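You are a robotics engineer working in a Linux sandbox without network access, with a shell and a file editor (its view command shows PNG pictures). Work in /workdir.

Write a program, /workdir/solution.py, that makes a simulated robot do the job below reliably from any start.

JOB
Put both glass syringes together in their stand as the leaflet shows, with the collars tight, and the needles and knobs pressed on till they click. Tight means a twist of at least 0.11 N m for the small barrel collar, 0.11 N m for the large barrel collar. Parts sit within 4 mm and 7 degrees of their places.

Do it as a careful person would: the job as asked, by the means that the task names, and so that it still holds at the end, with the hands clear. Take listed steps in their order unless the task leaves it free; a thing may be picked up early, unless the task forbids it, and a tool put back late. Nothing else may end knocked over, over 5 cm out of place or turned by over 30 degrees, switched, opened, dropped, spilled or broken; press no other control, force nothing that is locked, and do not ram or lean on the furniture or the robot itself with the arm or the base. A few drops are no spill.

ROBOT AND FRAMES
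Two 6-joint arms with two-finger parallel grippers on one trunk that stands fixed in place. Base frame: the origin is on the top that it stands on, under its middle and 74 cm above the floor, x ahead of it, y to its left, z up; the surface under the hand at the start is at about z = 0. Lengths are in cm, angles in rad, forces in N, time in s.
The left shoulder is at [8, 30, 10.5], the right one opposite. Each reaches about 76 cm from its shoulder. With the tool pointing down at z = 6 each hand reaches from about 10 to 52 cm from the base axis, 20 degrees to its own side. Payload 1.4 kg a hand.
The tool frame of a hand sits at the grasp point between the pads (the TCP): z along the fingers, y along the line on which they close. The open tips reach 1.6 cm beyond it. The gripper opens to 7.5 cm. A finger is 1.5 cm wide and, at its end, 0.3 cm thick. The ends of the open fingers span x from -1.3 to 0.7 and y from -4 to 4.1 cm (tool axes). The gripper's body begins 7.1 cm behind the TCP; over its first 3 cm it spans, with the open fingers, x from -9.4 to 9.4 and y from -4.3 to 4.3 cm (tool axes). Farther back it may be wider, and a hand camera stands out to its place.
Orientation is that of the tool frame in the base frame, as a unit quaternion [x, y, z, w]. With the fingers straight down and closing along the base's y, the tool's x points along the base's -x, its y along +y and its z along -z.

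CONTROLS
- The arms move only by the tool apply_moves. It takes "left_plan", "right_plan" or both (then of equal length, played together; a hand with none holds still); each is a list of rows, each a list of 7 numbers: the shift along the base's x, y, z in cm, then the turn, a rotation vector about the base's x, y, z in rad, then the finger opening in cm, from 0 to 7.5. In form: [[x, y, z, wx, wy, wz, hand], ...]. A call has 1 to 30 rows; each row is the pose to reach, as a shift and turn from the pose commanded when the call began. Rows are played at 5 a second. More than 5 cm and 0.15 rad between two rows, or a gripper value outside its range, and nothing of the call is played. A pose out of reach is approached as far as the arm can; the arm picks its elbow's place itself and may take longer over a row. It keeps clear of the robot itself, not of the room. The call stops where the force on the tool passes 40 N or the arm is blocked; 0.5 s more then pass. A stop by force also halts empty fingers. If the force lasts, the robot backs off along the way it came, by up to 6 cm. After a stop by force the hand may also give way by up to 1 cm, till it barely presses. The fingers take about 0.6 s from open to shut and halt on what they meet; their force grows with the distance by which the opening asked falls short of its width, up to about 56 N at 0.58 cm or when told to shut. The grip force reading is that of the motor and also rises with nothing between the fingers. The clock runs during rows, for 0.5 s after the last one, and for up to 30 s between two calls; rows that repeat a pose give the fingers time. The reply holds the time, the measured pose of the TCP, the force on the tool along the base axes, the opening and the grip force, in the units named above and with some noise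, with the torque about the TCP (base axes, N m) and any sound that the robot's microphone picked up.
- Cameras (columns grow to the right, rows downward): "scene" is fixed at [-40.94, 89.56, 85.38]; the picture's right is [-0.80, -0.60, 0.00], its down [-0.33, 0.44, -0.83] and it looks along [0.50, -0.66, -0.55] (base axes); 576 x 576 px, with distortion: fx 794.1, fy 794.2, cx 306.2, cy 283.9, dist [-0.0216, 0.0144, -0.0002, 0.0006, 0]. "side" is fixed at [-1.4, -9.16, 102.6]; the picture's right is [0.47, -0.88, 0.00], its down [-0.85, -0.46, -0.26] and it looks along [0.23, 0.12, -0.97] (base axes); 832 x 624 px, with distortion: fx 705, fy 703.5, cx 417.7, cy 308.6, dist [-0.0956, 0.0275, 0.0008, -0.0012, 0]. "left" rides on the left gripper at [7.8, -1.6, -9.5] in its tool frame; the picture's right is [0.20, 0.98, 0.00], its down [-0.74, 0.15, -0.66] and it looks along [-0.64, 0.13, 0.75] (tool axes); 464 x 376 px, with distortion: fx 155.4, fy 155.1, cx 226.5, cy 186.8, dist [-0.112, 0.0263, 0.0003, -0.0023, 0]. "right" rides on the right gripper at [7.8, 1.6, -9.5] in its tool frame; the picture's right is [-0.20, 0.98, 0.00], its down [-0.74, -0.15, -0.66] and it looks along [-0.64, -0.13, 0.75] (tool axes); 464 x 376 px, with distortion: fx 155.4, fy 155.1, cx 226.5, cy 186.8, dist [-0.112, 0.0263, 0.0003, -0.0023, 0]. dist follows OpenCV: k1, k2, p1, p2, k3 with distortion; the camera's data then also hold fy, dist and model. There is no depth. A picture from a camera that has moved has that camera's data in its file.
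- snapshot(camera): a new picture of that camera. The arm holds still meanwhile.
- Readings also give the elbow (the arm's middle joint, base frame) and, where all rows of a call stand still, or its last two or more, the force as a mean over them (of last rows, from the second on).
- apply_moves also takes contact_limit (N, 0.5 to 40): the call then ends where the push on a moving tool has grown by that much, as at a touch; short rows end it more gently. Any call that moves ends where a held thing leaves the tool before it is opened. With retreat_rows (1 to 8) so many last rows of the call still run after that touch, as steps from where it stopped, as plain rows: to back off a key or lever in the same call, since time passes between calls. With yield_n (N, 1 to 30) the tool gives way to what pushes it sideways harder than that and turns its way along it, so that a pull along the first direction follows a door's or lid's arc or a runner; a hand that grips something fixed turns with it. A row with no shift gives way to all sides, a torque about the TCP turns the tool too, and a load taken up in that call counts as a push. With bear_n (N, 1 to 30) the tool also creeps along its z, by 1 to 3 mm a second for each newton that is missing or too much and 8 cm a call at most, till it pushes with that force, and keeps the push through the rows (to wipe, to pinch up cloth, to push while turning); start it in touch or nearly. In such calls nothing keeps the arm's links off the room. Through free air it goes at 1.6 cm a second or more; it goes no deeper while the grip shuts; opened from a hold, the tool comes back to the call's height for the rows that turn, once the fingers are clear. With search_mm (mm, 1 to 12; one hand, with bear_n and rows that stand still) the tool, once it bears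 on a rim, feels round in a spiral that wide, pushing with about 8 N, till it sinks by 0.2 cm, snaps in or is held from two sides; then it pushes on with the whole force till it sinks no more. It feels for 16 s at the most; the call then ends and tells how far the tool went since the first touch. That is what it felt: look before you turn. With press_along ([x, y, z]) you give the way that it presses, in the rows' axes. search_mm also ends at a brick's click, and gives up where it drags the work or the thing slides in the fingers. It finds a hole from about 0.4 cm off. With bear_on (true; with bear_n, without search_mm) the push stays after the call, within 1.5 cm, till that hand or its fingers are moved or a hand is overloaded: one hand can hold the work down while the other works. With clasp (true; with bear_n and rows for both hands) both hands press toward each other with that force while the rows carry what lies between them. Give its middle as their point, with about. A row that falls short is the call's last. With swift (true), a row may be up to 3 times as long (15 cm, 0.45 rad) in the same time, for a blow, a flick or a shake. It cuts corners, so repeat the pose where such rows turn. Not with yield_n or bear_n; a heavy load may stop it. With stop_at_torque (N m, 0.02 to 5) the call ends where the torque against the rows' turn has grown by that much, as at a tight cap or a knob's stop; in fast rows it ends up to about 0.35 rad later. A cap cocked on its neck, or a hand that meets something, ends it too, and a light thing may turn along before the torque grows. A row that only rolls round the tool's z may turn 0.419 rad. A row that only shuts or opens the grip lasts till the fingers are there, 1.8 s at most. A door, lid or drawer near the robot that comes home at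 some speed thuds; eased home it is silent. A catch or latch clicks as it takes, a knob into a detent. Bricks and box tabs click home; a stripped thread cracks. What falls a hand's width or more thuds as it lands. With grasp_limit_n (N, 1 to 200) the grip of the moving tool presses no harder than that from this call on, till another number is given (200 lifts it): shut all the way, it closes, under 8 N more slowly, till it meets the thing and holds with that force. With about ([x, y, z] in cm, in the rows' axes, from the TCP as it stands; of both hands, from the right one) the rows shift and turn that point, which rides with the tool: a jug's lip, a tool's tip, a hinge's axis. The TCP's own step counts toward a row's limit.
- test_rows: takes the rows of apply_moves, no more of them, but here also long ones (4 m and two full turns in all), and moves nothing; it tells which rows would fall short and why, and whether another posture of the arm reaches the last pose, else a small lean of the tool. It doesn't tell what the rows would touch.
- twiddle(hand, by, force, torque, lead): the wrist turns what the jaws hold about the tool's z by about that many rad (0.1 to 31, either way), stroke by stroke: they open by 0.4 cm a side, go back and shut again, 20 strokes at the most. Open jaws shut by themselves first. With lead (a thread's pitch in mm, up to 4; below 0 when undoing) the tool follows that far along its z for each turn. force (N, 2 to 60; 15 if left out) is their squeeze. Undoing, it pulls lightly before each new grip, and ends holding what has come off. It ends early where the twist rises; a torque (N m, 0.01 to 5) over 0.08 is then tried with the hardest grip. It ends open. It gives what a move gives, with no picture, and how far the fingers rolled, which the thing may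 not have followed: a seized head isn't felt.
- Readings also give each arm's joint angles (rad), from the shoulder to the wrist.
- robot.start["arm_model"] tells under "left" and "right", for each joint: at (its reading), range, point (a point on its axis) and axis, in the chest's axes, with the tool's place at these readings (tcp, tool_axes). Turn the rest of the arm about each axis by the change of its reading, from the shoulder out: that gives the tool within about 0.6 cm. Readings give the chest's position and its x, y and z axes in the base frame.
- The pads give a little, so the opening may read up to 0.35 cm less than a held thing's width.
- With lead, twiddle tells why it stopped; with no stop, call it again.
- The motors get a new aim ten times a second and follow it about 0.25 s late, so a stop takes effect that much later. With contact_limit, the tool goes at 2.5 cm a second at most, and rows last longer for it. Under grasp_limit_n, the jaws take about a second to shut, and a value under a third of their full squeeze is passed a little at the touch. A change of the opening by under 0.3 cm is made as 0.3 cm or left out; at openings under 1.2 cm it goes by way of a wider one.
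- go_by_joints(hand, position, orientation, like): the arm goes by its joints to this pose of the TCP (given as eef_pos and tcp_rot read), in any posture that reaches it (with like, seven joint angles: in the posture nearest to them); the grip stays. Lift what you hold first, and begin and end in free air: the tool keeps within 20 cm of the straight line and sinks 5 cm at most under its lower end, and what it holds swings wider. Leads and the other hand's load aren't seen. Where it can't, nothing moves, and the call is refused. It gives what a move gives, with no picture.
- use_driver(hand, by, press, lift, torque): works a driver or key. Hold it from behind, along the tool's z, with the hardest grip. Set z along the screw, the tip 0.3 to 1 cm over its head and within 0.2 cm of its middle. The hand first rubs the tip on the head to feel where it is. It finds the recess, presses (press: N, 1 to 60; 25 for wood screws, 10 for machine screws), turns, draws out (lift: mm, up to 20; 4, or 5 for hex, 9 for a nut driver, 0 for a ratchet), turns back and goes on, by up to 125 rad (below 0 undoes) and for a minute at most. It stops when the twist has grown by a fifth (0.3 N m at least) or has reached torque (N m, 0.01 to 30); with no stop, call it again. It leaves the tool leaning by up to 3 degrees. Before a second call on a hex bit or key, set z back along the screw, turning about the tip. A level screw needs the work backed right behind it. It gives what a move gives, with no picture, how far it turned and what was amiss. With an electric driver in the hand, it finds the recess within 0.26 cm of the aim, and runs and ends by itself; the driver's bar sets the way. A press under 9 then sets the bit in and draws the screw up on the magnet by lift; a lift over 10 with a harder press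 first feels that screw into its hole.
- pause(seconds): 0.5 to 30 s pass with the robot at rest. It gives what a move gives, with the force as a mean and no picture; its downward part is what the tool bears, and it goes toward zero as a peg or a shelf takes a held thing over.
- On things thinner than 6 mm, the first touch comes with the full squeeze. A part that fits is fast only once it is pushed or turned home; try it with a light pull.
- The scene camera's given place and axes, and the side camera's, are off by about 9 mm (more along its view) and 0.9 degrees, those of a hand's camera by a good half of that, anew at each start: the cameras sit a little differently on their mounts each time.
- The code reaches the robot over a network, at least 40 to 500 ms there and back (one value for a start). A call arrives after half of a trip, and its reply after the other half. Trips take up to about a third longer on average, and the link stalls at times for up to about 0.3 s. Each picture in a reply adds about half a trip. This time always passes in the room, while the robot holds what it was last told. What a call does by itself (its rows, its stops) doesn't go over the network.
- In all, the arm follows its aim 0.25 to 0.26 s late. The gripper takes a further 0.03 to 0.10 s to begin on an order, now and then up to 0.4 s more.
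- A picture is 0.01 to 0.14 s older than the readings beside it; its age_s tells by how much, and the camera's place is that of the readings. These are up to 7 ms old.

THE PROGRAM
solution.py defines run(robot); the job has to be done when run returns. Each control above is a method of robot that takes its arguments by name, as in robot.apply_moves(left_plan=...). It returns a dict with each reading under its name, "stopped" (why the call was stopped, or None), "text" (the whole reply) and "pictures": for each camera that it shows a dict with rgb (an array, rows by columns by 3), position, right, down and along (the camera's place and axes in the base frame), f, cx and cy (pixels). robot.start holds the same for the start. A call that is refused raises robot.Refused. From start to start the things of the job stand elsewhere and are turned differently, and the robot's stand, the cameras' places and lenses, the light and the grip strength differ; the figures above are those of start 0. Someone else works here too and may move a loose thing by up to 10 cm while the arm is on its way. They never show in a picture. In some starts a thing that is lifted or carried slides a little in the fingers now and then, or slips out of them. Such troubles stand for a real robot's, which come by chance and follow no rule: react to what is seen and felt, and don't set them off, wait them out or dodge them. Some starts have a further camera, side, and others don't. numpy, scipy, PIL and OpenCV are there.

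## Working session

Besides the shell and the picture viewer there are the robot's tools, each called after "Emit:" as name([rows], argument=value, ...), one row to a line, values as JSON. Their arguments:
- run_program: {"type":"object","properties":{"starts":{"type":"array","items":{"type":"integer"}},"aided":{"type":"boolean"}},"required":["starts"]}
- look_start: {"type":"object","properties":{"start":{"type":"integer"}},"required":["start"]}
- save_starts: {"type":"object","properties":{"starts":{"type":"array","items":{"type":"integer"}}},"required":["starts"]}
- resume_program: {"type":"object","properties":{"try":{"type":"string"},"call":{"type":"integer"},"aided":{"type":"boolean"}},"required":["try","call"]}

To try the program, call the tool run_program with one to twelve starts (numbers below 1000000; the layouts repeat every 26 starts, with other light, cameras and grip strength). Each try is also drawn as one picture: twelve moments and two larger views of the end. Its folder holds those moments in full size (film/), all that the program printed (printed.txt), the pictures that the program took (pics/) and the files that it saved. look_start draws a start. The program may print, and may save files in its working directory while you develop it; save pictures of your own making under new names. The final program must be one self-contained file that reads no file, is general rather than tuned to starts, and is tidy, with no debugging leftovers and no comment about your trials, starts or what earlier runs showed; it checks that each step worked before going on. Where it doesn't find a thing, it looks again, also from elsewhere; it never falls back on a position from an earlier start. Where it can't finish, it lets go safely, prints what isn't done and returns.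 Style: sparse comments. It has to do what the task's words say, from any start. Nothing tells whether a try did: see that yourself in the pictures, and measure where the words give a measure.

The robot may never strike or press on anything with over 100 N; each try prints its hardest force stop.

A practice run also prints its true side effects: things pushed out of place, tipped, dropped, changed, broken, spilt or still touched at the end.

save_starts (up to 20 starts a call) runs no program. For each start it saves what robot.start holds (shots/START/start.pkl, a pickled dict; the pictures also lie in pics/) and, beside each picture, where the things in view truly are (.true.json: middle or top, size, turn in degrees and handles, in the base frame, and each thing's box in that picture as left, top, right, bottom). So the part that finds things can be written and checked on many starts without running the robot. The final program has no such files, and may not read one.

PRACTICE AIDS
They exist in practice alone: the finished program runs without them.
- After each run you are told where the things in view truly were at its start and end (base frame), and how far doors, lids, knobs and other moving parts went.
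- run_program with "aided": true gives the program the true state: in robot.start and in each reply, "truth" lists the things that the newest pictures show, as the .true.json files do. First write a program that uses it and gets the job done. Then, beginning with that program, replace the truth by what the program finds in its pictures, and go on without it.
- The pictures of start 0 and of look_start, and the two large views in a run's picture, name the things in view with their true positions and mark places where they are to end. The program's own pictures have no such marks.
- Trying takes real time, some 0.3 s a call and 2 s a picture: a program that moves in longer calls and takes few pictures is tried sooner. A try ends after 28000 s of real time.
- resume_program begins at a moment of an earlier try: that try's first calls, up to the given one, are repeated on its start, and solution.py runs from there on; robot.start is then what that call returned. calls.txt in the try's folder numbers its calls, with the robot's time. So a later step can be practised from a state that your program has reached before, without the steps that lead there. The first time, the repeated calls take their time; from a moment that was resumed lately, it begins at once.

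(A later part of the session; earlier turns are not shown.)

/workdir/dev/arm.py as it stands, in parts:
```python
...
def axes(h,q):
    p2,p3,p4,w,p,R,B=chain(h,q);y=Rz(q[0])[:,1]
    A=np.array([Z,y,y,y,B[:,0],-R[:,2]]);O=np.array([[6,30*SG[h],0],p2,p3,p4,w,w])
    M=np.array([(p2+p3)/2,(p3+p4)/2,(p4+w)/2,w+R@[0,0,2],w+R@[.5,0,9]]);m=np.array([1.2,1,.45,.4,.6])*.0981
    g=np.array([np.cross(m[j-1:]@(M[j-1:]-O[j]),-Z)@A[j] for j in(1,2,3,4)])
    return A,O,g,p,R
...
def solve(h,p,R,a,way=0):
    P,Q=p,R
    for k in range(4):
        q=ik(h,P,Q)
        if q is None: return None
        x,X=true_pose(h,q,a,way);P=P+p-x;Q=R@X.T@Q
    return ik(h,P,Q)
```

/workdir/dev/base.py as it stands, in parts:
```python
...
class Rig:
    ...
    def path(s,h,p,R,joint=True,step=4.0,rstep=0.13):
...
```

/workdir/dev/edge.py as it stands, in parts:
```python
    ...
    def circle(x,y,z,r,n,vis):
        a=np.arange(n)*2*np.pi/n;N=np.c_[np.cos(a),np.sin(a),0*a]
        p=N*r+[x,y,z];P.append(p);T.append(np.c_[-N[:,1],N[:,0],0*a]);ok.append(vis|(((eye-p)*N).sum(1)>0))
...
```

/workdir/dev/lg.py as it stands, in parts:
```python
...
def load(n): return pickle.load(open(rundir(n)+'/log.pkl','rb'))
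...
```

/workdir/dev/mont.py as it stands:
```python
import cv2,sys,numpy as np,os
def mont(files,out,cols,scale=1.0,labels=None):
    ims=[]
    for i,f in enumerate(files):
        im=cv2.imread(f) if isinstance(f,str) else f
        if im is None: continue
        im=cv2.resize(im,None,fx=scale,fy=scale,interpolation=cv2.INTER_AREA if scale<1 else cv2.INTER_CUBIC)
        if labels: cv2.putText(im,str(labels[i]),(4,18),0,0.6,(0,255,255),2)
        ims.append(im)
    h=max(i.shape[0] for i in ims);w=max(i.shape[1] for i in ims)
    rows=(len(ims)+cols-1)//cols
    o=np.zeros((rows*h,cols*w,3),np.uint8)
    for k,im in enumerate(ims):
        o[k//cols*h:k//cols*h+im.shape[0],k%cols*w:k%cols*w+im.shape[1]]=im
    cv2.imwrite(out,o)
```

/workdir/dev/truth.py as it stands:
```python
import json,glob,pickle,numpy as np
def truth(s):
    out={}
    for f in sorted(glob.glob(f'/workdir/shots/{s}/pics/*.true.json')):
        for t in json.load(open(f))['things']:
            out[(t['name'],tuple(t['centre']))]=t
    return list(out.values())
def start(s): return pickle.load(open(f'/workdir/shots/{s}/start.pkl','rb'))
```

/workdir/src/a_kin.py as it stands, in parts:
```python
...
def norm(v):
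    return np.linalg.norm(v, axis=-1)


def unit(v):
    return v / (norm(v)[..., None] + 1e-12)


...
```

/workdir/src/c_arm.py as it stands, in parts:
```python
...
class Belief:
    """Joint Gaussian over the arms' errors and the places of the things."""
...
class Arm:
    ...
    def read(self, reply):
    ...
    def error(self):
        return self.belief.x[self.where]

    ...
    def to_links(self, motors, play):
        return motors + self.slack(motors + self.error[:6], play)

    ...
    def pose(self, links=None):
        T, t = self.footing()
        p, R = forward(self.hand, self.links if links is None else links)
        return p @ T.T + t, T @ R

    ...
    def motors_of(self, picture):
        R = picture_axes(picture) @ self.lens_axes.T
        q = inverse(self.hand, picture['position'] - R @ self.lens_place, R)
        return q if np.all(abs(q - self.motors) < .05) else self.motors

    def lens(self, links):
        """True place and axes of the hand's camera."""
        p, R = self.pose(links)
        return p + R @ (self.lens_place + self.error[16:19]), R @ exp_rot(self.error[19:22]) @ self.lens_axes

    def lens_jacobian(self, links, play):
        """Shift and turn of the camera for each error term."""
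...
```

Emit:
run_program(starts=[26,28,29,32,36,45,46,48], aided=true)

```text
start 26: the program ran to its end; ended at 54 s after 30 calls; force stops 0; side effects: none; picture: runs/017_start26/film.png
truly, at the start (base frame, cm): syringe stand middle [11.4, 13.0, 5.9], turned 177.0 degrees; small syringe barrel middle [34.7, 39.1, 4.1], turned -74.0 degrees; small syringe plunger middle [34.0, -9.6, 5.2], turned -103.0 degrees; large syringe barrel middle [37.5, 29.5, 4.7], turned -74.0 degrees; large syringe plunger middle [31.8, -19.3, 5.8], turned -103.0 degrees; capped syringe needle middle [24.4, 30.2, 3.8], turned -113.0 degrees; small barrel collar middle [20.7, -11.4, 0.7], turned -62.0 degrees; thumb knob middle [41.0, -13.3, 0.8], turned 22.0 degrees; capped syringe needle middle [22.0, 24.7, 3.8], turned -113.0 degrees; large barrel collar middle [13.5, -8.1, 0.7], turned -57.0 degrees; thumb knob middle [30.1, -27.3, 0.8], turned -23.0 degrees; barrel block middle [36.1, 34.3, 1.7], turned -74.0 degrees; needle block middle [23.2, 27.5, 2.2], turned -113.0 degrees; plunger block middle [32.9, -14.5, 0.8], turned -103.0 degrees; leaflet middle [56.1, -2.0, 13.3], turned -90.0 degrees
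truly, at the end (base frame, cm): syringe stand middle [11.4, 13.0, 5.9], turned 177.0 degrees; small syringe barrel middle [34.7, 39.1, 4.1], turned -74.0 degrees; small syringe plunger middle [34.0, -9.6, 5.2], turned -103.0 degrees; large syringe barrel middle [37.5, 29.5, 4.7], turned -74.0 degrees; large syringe plunger middle [31.8, -19.3, 5.8], turned -103.0 degrees; capped syringe needle middle [24.4, 30.2, 3.8], turned -113.0 degrees; small barrel collar middle [20.7, -11.4, 0.7], turned -62.0 degrees; thumb knob middle [41.0, -13.3, 0.8], turned 22.0 degrees; capped syringe needle middle [22.0, 24.7, 3.8], turned -113.0 degrees; large barrel collar middle [13.5, -8.1, 0.7], turned -57.0 degrees; thumb knob middle [30.1, -27.3, 0.8], turned -23.0 degrees; barrel block middle [36.1, 34.3, 1.7], turned -74.0 degrees; needle block middle [23.2, 27.5, 2.2], turned -113.0 degrees; plunger block middle [32.9, -14.5, 0.8], turned -103.0 degrees; leaflet middle [56.1, -2.0, 13.3], turned -90.0 degrees
14 40

start 28: the program ran to its end; ended at 49 s after 30 calls; force stops 0; side effects: none; picture: runs/017_start28/film.png
truly, at the start (base frame, cm): syringe stand middle [18.6, -9.1, 5.9], turned 179.0 degrees; small syringe barrel middle [37.0, 3.1, 4.1], turned -98.0 degrees; small syringe plunger middle [43.5, -30.1, 5.2], turned -78.0 degrees; large syringe barrel middle [35.7, -6.8, 4.7], turned -98.0 degrees; large syringe plunger middle [45.5, -39.9, 5.8], turned -78.0 degrees; capped syringe needle middle [19.2, 10.0, 3.8], turned -74.0 degrees; small barrel collar middle [27.3, -21.3, 0.7], turned -71.0 degrees; thumb knob middle [35.2, -44.0, 0.8], turned -72.0 degrees; capped syringe needle middle [20.8, 4.2, 3.8], turned -74.0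 degrees; large barrel collar middle [18.6, -35.1, 0.7], turned -85.0 degrees; thumb knob middle [35.8, -18.6, 0.8], turned 179.0 degrees; needle block middle [20.0, 7.1, 2.2], turned -74.0 degrees; barrel block middle [36.3, -1.8, 1.7], turned -98.0 degrees; plunger block middle [44.5, -35.0, 0.8], turned -78.0 degrees
truly, at the end (base frame, cm): syringe stand middle [18.6, -9.1, 5.9], turned 179.0 degrees; small syringe barrel middle [37.0, 3.1, 4.1], turned -98.0 degrees; small syringe plunger middle [43.5, -30.1, 5.2], turned -78.0 degrees; large syringe barrel middle [35.7, -6.8, 4.7], turned -98.0 degrees; large syringe plunger middle [45.5, -39.9, 5.8], turned -78.0 degrees; capped syringe needle middle [19.2, 10.0, 3.8], turned -74.0 degrees; small barrel collar middle [27.3, -21.3, 0.7], turned -71.0 degrees; thumb knob middle [35.2, -44.0, 0.8], turned -72.0 degrees; capped syringe needle middle [20.8, 4.2, 3.8], turned -74.0 degrees; large barrel collar middle [18.6, -35.1, 0.7], turned -85.0 degrees; thumb knob middle [35.8, -18.6, 0.8], turned 179.0 degrees; plunger block middle [44.5, -35.0, 0.8], turned -78.0 degrees; capped suture tube middle [7.0, 70.1, 3.9], turned -90.0 degrees; needle block middle [20.0, 7.1, 2.2], turned -74.0 degrees
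14 32

start 29: the program ran to its end; ended at 46 s after 30 calls; force stops 0; side effects: none; picture: runs/017_start29/film.png
truly, at the start (base frame, cm): syringe stand middle [33.3, -18.4, 5.9], turned 13.0 degrees; small syringe barrel middle [40.3, 7.1, 4.1], turned -114.0 degrees; small syringe plunger middle [43.3, -45.2, 5.2], turned -108.0 degrees; large syringe barrel middle [36.3, -2.0, 4.7], turned -114.0 degrees; large syringe plunger middle [40.3, -54.7, 5.8], turned -108.0 degrees; capped syringe needle middle [19.8, 1.7, 3.8], turned -82.0 degrees; small barrel collar middle [22.6, -32.8, 0.7], turned -82.0 degrees; thumb knob middle [39.0, -34.7, 0.8], turned -85.0 degrees; capped syringe needle middle [20.6, -4.2, 3.8], turned -82.0 degrees; large barrel collar middle [33.1, -38.3, 0.7], turned -75.0 degrees; thumb knob middle [15.9, -44.4, 0.8], turned 95.0 degrees; plunger block middle [41.8, -50.0, 0.8], turned -108.0 degrees; leaflet middle [62.1, -14.0, 13.3], turned -86.0 degrees; barrel block middle [38.3, 2.6, 1.7], turned -114.0 degrees; needle block middle [20.2, -1.2, 2.2], turned -82.0 degrees
truly, at the end (base frame, cm): syringe stand middle [33.3, -18.4, 5.9], turned 13.0 degrees; small syringe barrel middle [40.3, 7.1, 4.1], turned -114.0 degrees; small syringe plunger middle [43.3, -45.2, 5.2], turned -108.0 degrees; large syringe barrel middle [36.3, -2.0, 4.7], turned -114.0 degrees; large syringe plunger middle [40.3, -54.7, 5.8], turned -108.0 degrees; capped syringe needle middle [19.8, 1.7, 3.8], turned -82.0 degrees; small barrel collar middle [22.6, -32.8, 0.7], turned -82.0 degrees; thumb knob middle [39.0, -34.7, 0.8], turned -85.0 degrees; capped syringe needle middle [20.6, -4.2, 3.8], turned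 -82.0 degrees; large barrel collar middle [33.1, -38.3, 0.7], turned -75.0 degrees; thumb knob middle [15.9, -44.4, 0.8], turned 95.0 degrees; plunger block middle [41.8, -50.0, 0.8], turned -108.0 degrees; small spirit vial middle [7.0, 66.9, 3.9], turned -90.0 degrees; needle block middle [20.2, -1.2, 2.2], turned -82.0 degrees; leaflet middle [62.1, -14.0, 13.3], turned -86.0 degrees; barrel block middle [38.3, 2.6, 1.7], turned -114.0 degrees
14 32

start 32: the program ran to its end; ended at 46 s after 30 calls; force stops 0; side effects: none; picture: runs/017_start32/film.png
truly, at the start (base frame, cm): syringe stand middle [22.7, 17.5, 5.9], turned -89.0 degrees; small syringe barrel middle [41.1, 35.7, 4.1], turned -84.0 degrees; small syringe plunger middle [39.1, -4.5, 5.2], turned -95.0 degrees; large syringe barrel middle [42.1, 25.7, 4.7], turned -84.0 degrees; large syringe plunger middle [38.1, -14.5, 5.8], turned -95.0 degrees; capped syringe needle middle [32.0, 43.4, 3.8], turned -112.0 degrees; small barrel collar middle [33.6, 11.4, 0.7], turned -118.0 degrees; thumb knob middle [16.1, -0.9, 0.8], turned 96.0 degrees; capped syringe needle middle [29.8, 37.9, 3.8], turned -112.0 degrees; large barrel collar middle [31.6, -0.5, 0.7], turned -96.0 degrees; thumb knob middle [34.7, -25.3, 0.8], turned 63.0 degrees; barrel block middle [41.6, 30.7, 1.7], turned -84.0 degrees; needle block middle [30.9, 40.7, 2.2], turned -112.0 degrees; leaflet middle [56.7, 18.7, 13.3], turned -91.0 degrees; plunger block middle [38.6, -9.5, 0.8], turned -95.0 degrees
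truly, at the end (base frame, cm): syringe stand middle [22.7, 17.5, 5.9], turned -89.0 degrees; small syringe barrel middle [41.1, 35.7, 4.1], turned -84.0 degrees; small syringe plunger middle [39.1, -4.5, 5.2], turned -95.0 degrees; large syringe barrel middle [42.1, 25.7, 4.7], turned -84.0 degrees; large syringe plunger middle [38.1, -14.5, 5.8], turned -95.0 degrees; capped syringe needle middle [32.0, 43.4, 3.8], turned -112.0 degrees; small barrel collar middle [33.6, 11.4, 0.7], turned -118.0 degrees; thumb knob middle [16.1, -0.9, 0.8], turned 96.0 degrees; capped syringe needle middle [29.8, 37.9, 3.8], turned -112.0 degrees; large barrel collar middle [31.6, -0.5, 0.7], turned -96.0 degrees; thumb knob middle [34.7, -25.3, 0.8], turned 63.0 degrees; needle block middle [30.9, 40.7, 2.2], turned -112.0 degrees; barrel block middle [41.6, 30.7, 1.7], turned -84.0 degrees; plunger block middle [38.6, -9.5, 0.8], turned -95.0 degrees; leaflet middle [56.7, 18.7, 13.3], turned -91.0 degrees
14 35

start 36: the program ran to its end; ended at 45 s after 30 calls; force stops 0; side effects: none; picture: runs/017_start36/film.png
truly, at the start (base frame, cm): syringe stand middle [37.5, 15.7, 5.9], turned -82.0 degrees; small syringe barrel middle [45.2, 46.5, 4.1], turned -78.0 degrees; small syringe plunger middle [44.5, -4.2, 5.2], turned -84.0 degrees; large syringe barrel middle [47.3, 36.7, 4.7], turned -78.0 degrees; large syringe plunger middle [45.6, -14.1, 5.8], turned -84.0 degrees; capped syringe needle middle [32.0, 43.9, 3.8], turned -58.0 degrees; small barrel collar middle [23.5, 12.1, 0.7], turned -124.0 degrees; thumb knob middle [22.1, 19.4, 0.8], turned 112.0 degrees; capped syringe needle middle [35.2, 38.8, 3.8], turned -58.0 degrees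; large barrel collar middle [32.6, -7.8, 0.7], turned -94.0 degrees; thumb knob middle [54.0, -21.5, 0.8], turned 11.0 degrees; needle block middle [33.6, 41.4, 2.2], turned -58.0 degrees; plunger block middle [45.1, -9.1, 0.8], turned -84.0 degrees; barrel block middle [46.2, 41.6, 1.7], turned -78.0 degrees
truly, at the end (base frame, cm): syringe stand middle [37.5, 15.7, 5.9], turned -82.0 degrees; small syringe barrel middle [45.2, 46.5, 4.1], turned -78.0 degrees; small syringe plunger middle [44.5, -4.2, 5.2], turned -84.0 degrees; large syringe barrel middle [47.3, 36.7, 4.7], turned -78.0 degrees; large syringe plunger middle [45.6, -14.1, 5.8], turned -84.0 degrees; capped syringe needle middle [32.0, 43.9, 3.8], turned -58.0 degrees; small barrel collar middle [23.5, 12.1, 0.7], turned -124.0 degrees; thumb knob middle [22.1, 19.4, 0.8], turned 112.0 degrees; capped syringe needle middle [35.2, 38.8, 3.8], turned -58.0 degrees; large barrel collar middle [32.6, -7.8, 0.7], turned -94.0 degrees; thumb knob middle [54.0, -21.5, 0.8], turned 11.0 degrees; needle block middle [33.6, 41.4, 2.2], turned -58.0 degrees; barrel block middle [46.2, 41.6, 1.7], turned -78.0 degrees; plunger block middle [45.1, -9.1, 0.8], turned -84.0 degrees
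14 35

start 45: the program ran to its end; ended at 49 s after 30 calls; force stops 0; side effects: none; picture: runs/017_start45/film.png
truly, at the start (base frame, cm): syringe stand middle [23.0, -6.7, 5.9], turned -66.0 degrees; small syringe barrel middle [37.9, 8.9, 4.1], turned -89.0 degrees; small syringe plunger middle [31.1, -30.5, 5.2], turned -78.0 degrees; large syringe barrel middle [38.0, -1.1, 4.7], turned -89.0 degrees; large syringe plunger middle [33.1, -40.3, 5.8], turned -78.0 degrees; capped syringe needle middle [27.0, 20.0, 3.8], turned -86.0 degrees; small barrel collar middle [31.6, -21.9, 0.7], turned -88.0 degrees; thumb knob middle [5.6, -42.8, 0.8], turned -155.0 degrees; capped syringe needle middle [27.5, 14.0, 3.8], turned -86.0 degrees; large barrel collar middle [16.2, -25.7, 0.7], turned -107.0 degrees; thumb knob middle [24.8, -36.7, 0.8], turned 120.0 degrees; plunger block middle [32.1, -35.4, 0.8], turned -78.0 degrees; needle block middle [27.3, 17.0, 2.2], turned -86.0 degrees; barrel block middle [37.9, 3.9, 1.7], turned -89.0 degrees; leaflet middle [56.2, 0.8, 13.3], turned -84.0 degrees
truly, at the end (base frame, cm): syringe stand middle [23.0, -6.7, 5.9], turned -66.0 degrees; small syringe barrel middle [37.9, 8.9, 4.1], turned -89.0 degrees; small syringe plunger middle [31.1, -30.5, 5.2], turned -78.0 degrees; large syringe barrel middle [38.0, -1.1, 4.7], turned -89.0 degrees; large syringe plunger middle [33.1, -40.3, 5.8], turned -78.0 degrees; capped syringe needle middle [27.0, 20.0, 3.8], turned -86.0 degrees; small barrel collar middle [31.6, -21.9, 0.7], turned -88.0 degrees; thumb knob middle [5.6, -42.8, 0.8], turned -155.0 degrees; capped syringe needle middle [27.5, 14.0, 3.8], turned -86.0 degrees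; large barrel collar middle [16.2, -25.7, 0.7], turned -107.0 degrees; thumb knob middle [24.8, -36.7, 0.8], turned 120.0 degrees; plunger block middle [32.1, -35.4, 0.8], turned -78.0 degrees; needle block middle [27.3, 17.0, 2.2], turned -86.0 degrees; barrel block middle [37.9, 3.9, 1.7], turned -89.0 degrees; leaflet middle [56.2, 0.8, 13.3], turned -84.0 degrees
14 33

start 46: the program ran to its end; ended at 46 s after 30 calls; force stops 0; side effects: none; picture: runs/017_start46/film.png
truly, at the start (base frame, cm): syringe stand middle [36.0, -12.3, 5.9], turned 119.0 degrees; small syringe barrel middle [35.2, 14.8, 4.1], turned -63.0 degrees; small syringe plunger middle [41.0, -35.6, 5.2], turned -116.0 degrees; large syringe barrel middle [39.8, 5.9, 4.7], turned -63.0 degrees; large syringe plunger middle [36.6, -44.6, 5.8], turned -116.0 degrees; capped syringe needle middle [16.0, 6.5, 3.8], turned -122.0 degrees; small barrel collar middle [20.0, -22.8, 0.7], turned -70.0 degrees; thumb knob middle [20.5, -54.5, 0.8], turned -153.0 degrees; capped syringe needle middle [12.9, 1.3, 3.8], turned -122.0 degrees; large barrel collar middle [28.7, -40.5, 0.7], turned -91.0 degrees; thumb knob middle [50.4, -40.4, 0.8], turned 70.0 degrees; barrel block middle [37.5, 10.4, 1.7], turned -63.0 degrees; plunger block middle [38.8, -40.1, 0.8], turned -116.0 degrees; needle block middle [14.4, 3.9, 2.2], turned -122.0 degrees
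truly, at the end (base frame, cm): syringe stand middle [36.0, -12.3, 5.9], turned 119.0 degrees; small syringe barrel middle [35.2, 14.8, 4.1], turned -63.0 degrees; small syringe plunger middle [41.0, -35.6, 5.2], turned -116.0 degrees; large syringe barrel middle [39.8, 5.9, 4.7], turned -63.0 degrees; large syringe plunger middle [36.6, -44.6, 5.8], turned -116.0 degrees; capped syringe needle middle [16.0, 6.5, 3.8], turned -122.0 degrees; small barrel collar middle [20.0, -22.8, 0.7], turned -70.0 degrees; thumb knob middle [20.5, -54.5, 0.8], turned -153.0 degrees; capped syringe needle middle [12.9, 1.3, 3.8], turned -122.0 degrees; large barrel collar middle [28.7, -40.5, 0.7], turned -91.0 degrees; thumb knob middle [50.4, -40.4, 0.8], turned 70.0 degrees; plunger block middle [38.8, -40.1, 0.8], turned -116.0 degrees; barrel block middle [37.5, 10.4, 1.7], turned -63.0 degrees
14 36

start 48: the program ran to its end; ended at 42 s after 30 calls; force stops 0; side effects: none; picture: runs/017_start48/film.png
truly, at the start (base frame, cm): syringe stand middle [42.1, 16.7, 5.9], turned 75.0 degrees; small syringe barrel middle [42.8, 49.8, 4.1], turned -103.0 degrees; small syringe plunger middle [36.8, -0.9, 5.2], turned -78.0 degrees; large syringe barrel middle [40.7, 40.1, 4.7], turned -103.0 degrees; large syringe plunger middle [38.9, -10.7, 5.8], turned -78.0 degrees; capped syringe needle middle [23.1, 42.1, 3.8], turned -84.0 degrees; small barrel collar middle [23.6, 10.6, 0.7], turned -73.0 degrees; thumb knob middle [55.4, -5.5, 0.8], turned -63.0 degrees; capped syringe needle middle [23.7, 36.2, 3.8], turned -84.0 degrees; large barrel collar middle [18.2, -0.3, 0.7], turned -101.0 degrees; thumb knob middle [17.0, -16.8, 0.8],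 turned 52.0 degrees; barrel block middle [41.8, 45.0, 1.7], turned -103.0 degrees; needle block middle [23.4, 39.2, 2.2], turned -84.0 degrees; leaflet middle [62.0, 23.4, 13.3], turned -92.0 degrees; plunger block middle [37.8, -5.8, 0.8], turned -78.0 degrees
truly, at the end (base frame, cm): syringe stand middle [42.1, 16.7, 5.9], turned 75.0 degrees; small syringe barrel middle [42.8, 49.8, 4.1], turned -103.0 degrees; small syringe plunger middle [36.8, -0.9, 5.2], turned -78.0 degrees; large syringe barrel middle [40.7, 40.1, 4.7], turned -103.0 degrees; large syringe plunger middle [38.9, -10.7, 5.8], turned -78.0 degrees; capped syringe needle middle [23.1, 42.1, 3.8], turned -84.0 degrees; small barrel collar middle [23.6, 10.6, 0.7], turned -73.0 degrees; thumb knob middle [55.4, -5.5, 0.8], turned -63.0 degrees; capped syringe needle middle [23.7, 36.2, 3.8], turned -84.0 degrees; large barrel collar middle [18.2, -0.3, 0.7], turned -101.0 degrees; thumb knob middle [17.0, -16.8, 0.8], turned 52.0 degrees; needle block middle [23.4, 39.2, 2.2], turned -84.0 degrees; barrel block middle [41.8, 45.0, 1.7], turned -103.0 degrees; plunger block middle [37.8, -5.8, 0.8], turned -78.0 degrees; leaflet middle [62.0, 23.4, 13.3], turned -92.0 degrees
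14 29
```

```bash
cd /workdir && python3 - <<'EOF'
import sys,pickle;sys.path.insert(0,'dev')
from mont import mont
import numpy as np
ims=[]
for st,idx in((26,range(2,14)),(28,(0,4,9,11)),(32,(1,5,8,10)),(45,(0,6,8,10)),(46,(3,5,9,12)),(48,(2,3,12,13))):
    s,V=pickle.load(open('runs/017_start%d/survey.pkl'%st,'rb'));ims+=[np.ascontiguousarray(V[i]['picture']['rgb'][::-1,::-1,::-1]) for i in idx]
mont(ims[:12]+ims[12:],'v/a.png',6,.66)
EOF
```

```text
(no output)
```

View /workdir/v/a.png

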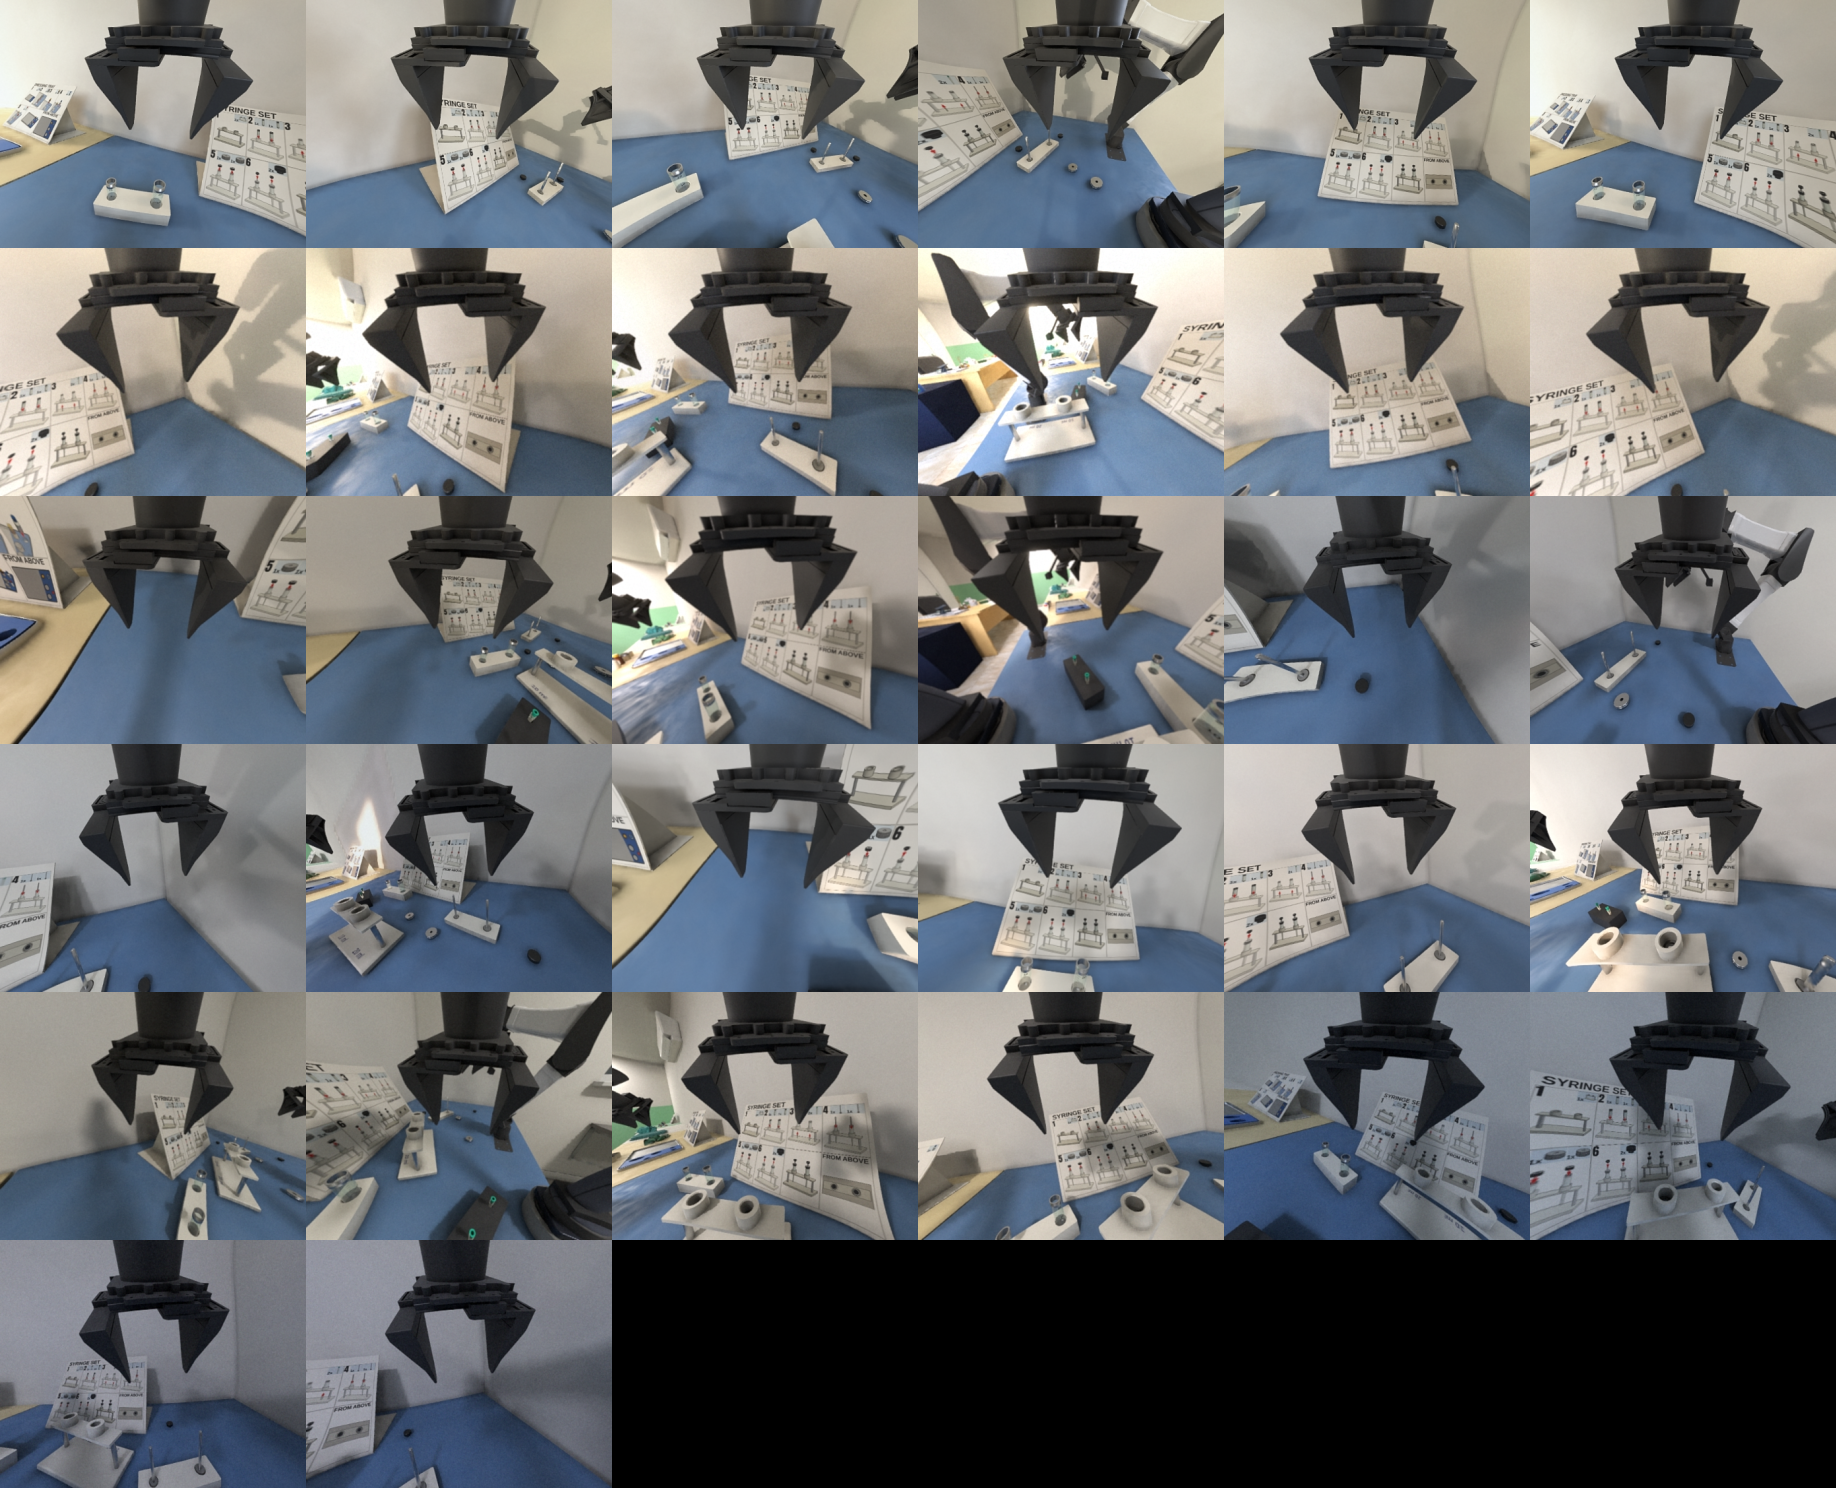

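```bash
cd /workdir && cat > src/e_view.py <<'EOF'


# ---------------------------------------------------------------- pictures

JOINT_NOISE = .06 * DEG


class View:
    """A hand camera's picture with the arm's state when it was taken."""

    def __init__(self, picture, arm):
        self.arm, self.motors, self.play, self.width = arm, arm.motors_of(picture), arm.play, arm.width
        self.rgb = np.ascontiguousarray(picture['rgb'][..., :3])
        self.size = vec(*self.rgb.shape[1::-1])
        self.focal = vec(picture['f'], picture.get('fy', picture['f']))
        self.centre = vec(picture['cx'], picture['cy'])
        self.bend = vec(*picture.get('dist', np.zeros(5)))
        self.smooth = cv2.GaussianBlur(self.rgb.astype(np.float32), (0, 0), .6)
        self.jitter = np.zeros(6)
        self.place()

    def place(self):
        self.links = self.arm.to_links(self.motors, self.play) + self.jitter
        self.eye, self.axes = self.arm.lens(self.links)

    def jacobian(self):
        """Shift and turn of the camera for each term of the belief."""
        J = np.zeros((6, len(self.arm.belief.x)))
        J[:, self.arm.where] = self.arm.lens_jacobian(self.links, self.play)
        return J

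    def pixels(self, X):
        z = np.maximum(X[..., 2], 1e-3)
        x, y = X[..., 0] / z, X[..., 1] / z
        r = np.minimum(x * x + y * y, 9)
        k1, k2, p1, p2, k3 = self.bend
        g = 1 + r * (k1 + r * (k2 + r * k3))
        return np.stack([x * g + 2 * p1 * x * y + p2 * (r + 2 * x * x),
                         y * g + p1 * (r + 2 * y * y) + 2 * p2 * x * y], -1) * self.focal + self.centre

    def project(self, P):
        return self.pixels((P - self.eye) @ self.axes)

    def bearings(self, uv):
        """Unit rays in the camera's own axes."""
        X = np.c_[(uv - self.centre) / self.focal, np.ones(len(uv))]
        for _ in range(25):
            X[:, :2] += .7 * (uv - self.pixels(X)) / self.focal
        return unit(X)

    def mask_hand(self, margin=4):
        """Marks the pixels that the own hand does not cover."""
        p, R = self.arm.pose(self.links)
        finger = vec(.9, 0, 1.6), vec(-.6, 0, 1.6), vec(.9, .35, 1.6), vec(-5, 0, -3.7), vec(1, 2.4, -4.6), \
            vec(-9.4, 0, -5.5), vec(1, 2.4, -7), vec(1, 0, -7)
        finger = np.array(finger) + [0, self.width / 2, 0]
        palm = np.array(list(itertools.product((-9, 1), (-5, 5), (-6.3, -8.8))))
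        wrist = np.array(list(itertools.product((-4.4, -1.4), (-3, 3), (-8, -15))))
        cover = np.zeros(self.rgb.shape[:2], np.uint8)
        for corners in (finger, finger * [1, -1, 1], palm, wrist):
            cv2.fillConvexPoly(cover, cv2.convexHull(self.project(corners @ R.T + p).round().astype(np.int32)), 1)
        self.free = cv2.dilate(cover, np.ones((2 * margin + 1, 2 * margin + 1))) == 0

    def sees(self, P, border=4):
        """Whether the points lie in the free part of the picture, and their pixels."""
        X = (P - self.eye) @ self.axes
        uv = self.pixels(X)
        inside = (X[..., 2] > .42 * norm(X)) & np.all((uv > border) & (uv < self.size - 1 - border), -1)
        return inside & self.at(self.free, uv), uv

    def at(self, image, uv):
        i = np.clip(uv + .5, 0, self.size - 1).astype(int)
        return image[i[..., 1], i[..., 0]]
EOF
cat > dev/lib.py <<'EOF'
import sys,pickle,time,glob,os;sys.path.insert(0,'/workdir/dev')
for f in sorted(glob.glob('/workdir/src/*.py')): exec(compile(open(f).read(),f,'exec'))
from mont import mont
from truth import truth
np.set_printoptions(precision=2,suppress=True,linewidth=200)
def load_survey(run):
    start,V=pickle.load(open('/workdir/runs/%s/survey.pkl'%run,'rb'));b=Belief();arms={h:Arm(h,b,start) for h in SIDE};out=[]
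    for v in V:
        a=arms[v['hand']];a.motors,a.play,a.width=v['motors'],v['play'],v['width'];out.append(View(v['picture'],a))
    return b,arms,out,start
def show(v,P=(),sc=2,gam=.8,col=(0,0,255),im=None):
    if im is None: im=cv2.resize((255*(v.rgb[...,::-1]/255.)**gam).astype(np.uint8),None,fx=sc,fy=sc,interpolation=cv2.INTER_CUBIC)
    if len(P):
      for u in v.project(np.array(P)):
        if abs(u).max()<2000: cv2.circle(im,tuple(np.round(((u+.5)*sc-.5)*8).astype(int).tolist()),6,col,-1,cv2.LINE_AA,3)
    return im
EOF
cat > dev/sift1.py <<'EOF'
from lib import *
print(cv2.__version__)
for st in(26,28,32,46,48):
    b,arms,V,start=load_survey('017_start%d'%st);t=time.time();S=cv2.SIFT_create(contrastThreshold=.02);F=[]
    for v in V:
        v.mask_hand(12);g=cv2.cvtColor(v.rgb,cv2.COLOR_RGB2GRAY);g=np.clip(g*(200./np.percentile(g,90)),0,255).astype(np.uint8);k,d=S.detectAndCompute(g,v.free.astype(np.uint8));d=np.sqrt(d/d.sum(1,keepdims=True));F.append((v.bearings(np.array([x.pt for x in k])),d))
    M=[]
    for i,j in itertools.combinations(range(len(V)),2):
        D=F[i][1]@F[j][1].T;a=D.argmax(1);s=np.sort(D,1)[:,-2:];ok=(D.argmax(0)[a]==np.arange(len(a)))&(1-s[:,1]<.6*(1-s[:,0]))
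        M+=[(i,j,*F[i][0][k],*F[j][0][a[k]]) for k in np.flatnonzero(ok)]
    M=np.array(M);I,J=M[:,0].astype(int),M[:,1].astype(int);x0,H0=b.x.copy(),np.linalg.inv(b.P)
    for sig in(5,4,3,2,1.5,1,.7,.5,.4,.3,.3):
        for v in V: v.place()
        E=np.array([v.eye for v in V]);A=np.array([v.axes for v in V]);K=np.array([v.jacobian() for v in V])
        u=(A[I]@M[:,2:5,None])[...,0];w=(A[J]@M[:,5:8,None])[...,0];d=E[J]-E[I];n=np.cross(u,w);sc=np.hypot(norm(np.cross(d,u)),norm(np.cross(d,w)))/1.414
        r=(d*n).sum(1)/sc;Ji=np.c_[-n,np.cross(u,np.cross(w,d))];Jj=np.c_[n,np.cross(w,np.cross(d,u))]
        G=(np.einsum('na,nab->nb',Ji,K[I])+np.einsum('na,nab->nb',Jj,K[J]))/sc[:,None];s=sig*DEG;wt=1/(1+(r/s)**2/2)**2/(s*s*4)
        H=H0+G.T@(G*wt[:,None]);b.x+=np.linalg.solve(H,H0@(x0-b.x)-G.T@(wt*r))
    P=np.linalg.inv(H);inl=abs(r)<.5*DEG
    print(st,[len(f[0]) for f in F],len(M),inl.sum(),'cross',(inl&np.array([V[i].arm is not V[j].arm for i,j in zip(I,J)])).sum(),'rms %.2f'%(r[inl].std()/DEG),'%.1fs'%(time.time()-t))
    for k in(3,9): C=K[k]@P@K[k].T;print('   sd',np.sqrt(np.diag(C))/[1,1,1,DEG,DEG,DEG],V[k].arm.error[:6]/DEG,V[k].arm.error[6:9])
    ims=[]
    for v in V:
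        v.place();T=[t for t in truth(st%26) if 'block' in t['name'] or 'stand' in t['name']];Pn=[]
        for t in T:
            z=1.3 if 'stand' in t['name'] else t['size'][2];c=np.array([[-1,-1],[1,-1],[1,1],[-1,1],[-1,-1]])*t['size'][:2]/2
            for a_,b_ in zip(c,c[1:]): Pn+=[rot(2,t['yaw']*DEG)@vec(*(a_+(b_-a_)*k),z)+vec(*t['centre'][:2],0) for k in np.linspace(0,1,12)]
        Pn=np.array(Pn);im=show(v,Pn[v.sees(Pn)[0]],1);im[~v.free]//=2;ims.append(im[::-1,::-1])
    if st==46: mont(ims[2:],'v/a.png',4,1)
EOF
python3 dev/sift1.py
```

```text
4.12.0
26 [298, 529, 511, 364, 269, 416, 379, 600, 599, 668, 586, 643, 613, 788] 4402 2701 cross 1099 rms 0.15 1.0s
   sd [0.8  0.46 0.57 0.3  0.87 0.54] [ 0.8   0.17  0.32  2.46 -0.99  0.17] [ 0.9   0.11 -0.04]
   sd [0.8  0.46 0.57 0.29 0.87 0.54] [-0.06  0.24 -0.13 -2.67  1.78 -2.49] [-0.9  -0.11  0.04]
28 [364, 248, 527, 400, 375, 694, 503, 629, 465, 768, 478, 391, 489, 488] 3556 2411 cross 1033 rms 0.14 0.7s
   sd [0.81 0.47 0.58 0.3  0.86 0.55] [0.15 0.44 0.32 2.52 0.47 0.24] [-0.07 -0.09  0.18]
   sd [0.8  0.47 0.6  0.3  0.86 0.55] [-0.21  0.28  0.15  2.68  1.75  1.25] [ 0.07  0.09 -0.18]
32 [456, 155, 688, 775, 576, 237, 486, 697, 235, 460, 407, 731, 475, 312] 2862 1606 cross 651 rms 0.14 0.7s
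   sd [0.81 0.47 0.58 0.32 0.87 0.56] [-0.19  0.29 -0.05 -1.81 -0.05  0.61] [ 0.14 -0.17 -0.01]
   sd [0.81 0.48 0.59 0.31 0.88 0.56] [ 0.31  0.03 -0.13 -1.46 -2.08 -0.78] [-0.14  0.17  0.01]
46 [451, 281, 704, 451, 337, 754, 665, 811, 725, 952, 697, 583, 611, 705] 3177 1963 cross 876 rms 0.14 0.9s
   sd [0.82 0.47 0.58 0.31 0.87 0.54] [ 0.54  0.29  0.24  2.67  0.81 -0.36] [ 0.78 -0.08  0.05]
   sd [0.8  0.47 0.6  0.29 0.87 0.54] [ 0.1   0.03  0.02 -2.26  1.69 -1.71] [-0.78  0.08 -0.05]
48 [564, 182, 799, 980, 543, 344, 517, 719, 305, 534, 366, 732, 465, 343] 2292 1206 cross 442 rms 0.16 0.8s
   sd [0.81 0.48 0.58 0.32 0.87 0.55] [ 0.04  0.2   0.04  0.11 -1.64  6.2 ] [-0.21  0.08 -0.24]
   sd [0.81 0.49 0.59 0.3  0.89 0.55] [-0.21  0.27  0.14  2.58 -1.21  1.58] [ 0.21 -0.08  0.24]
```

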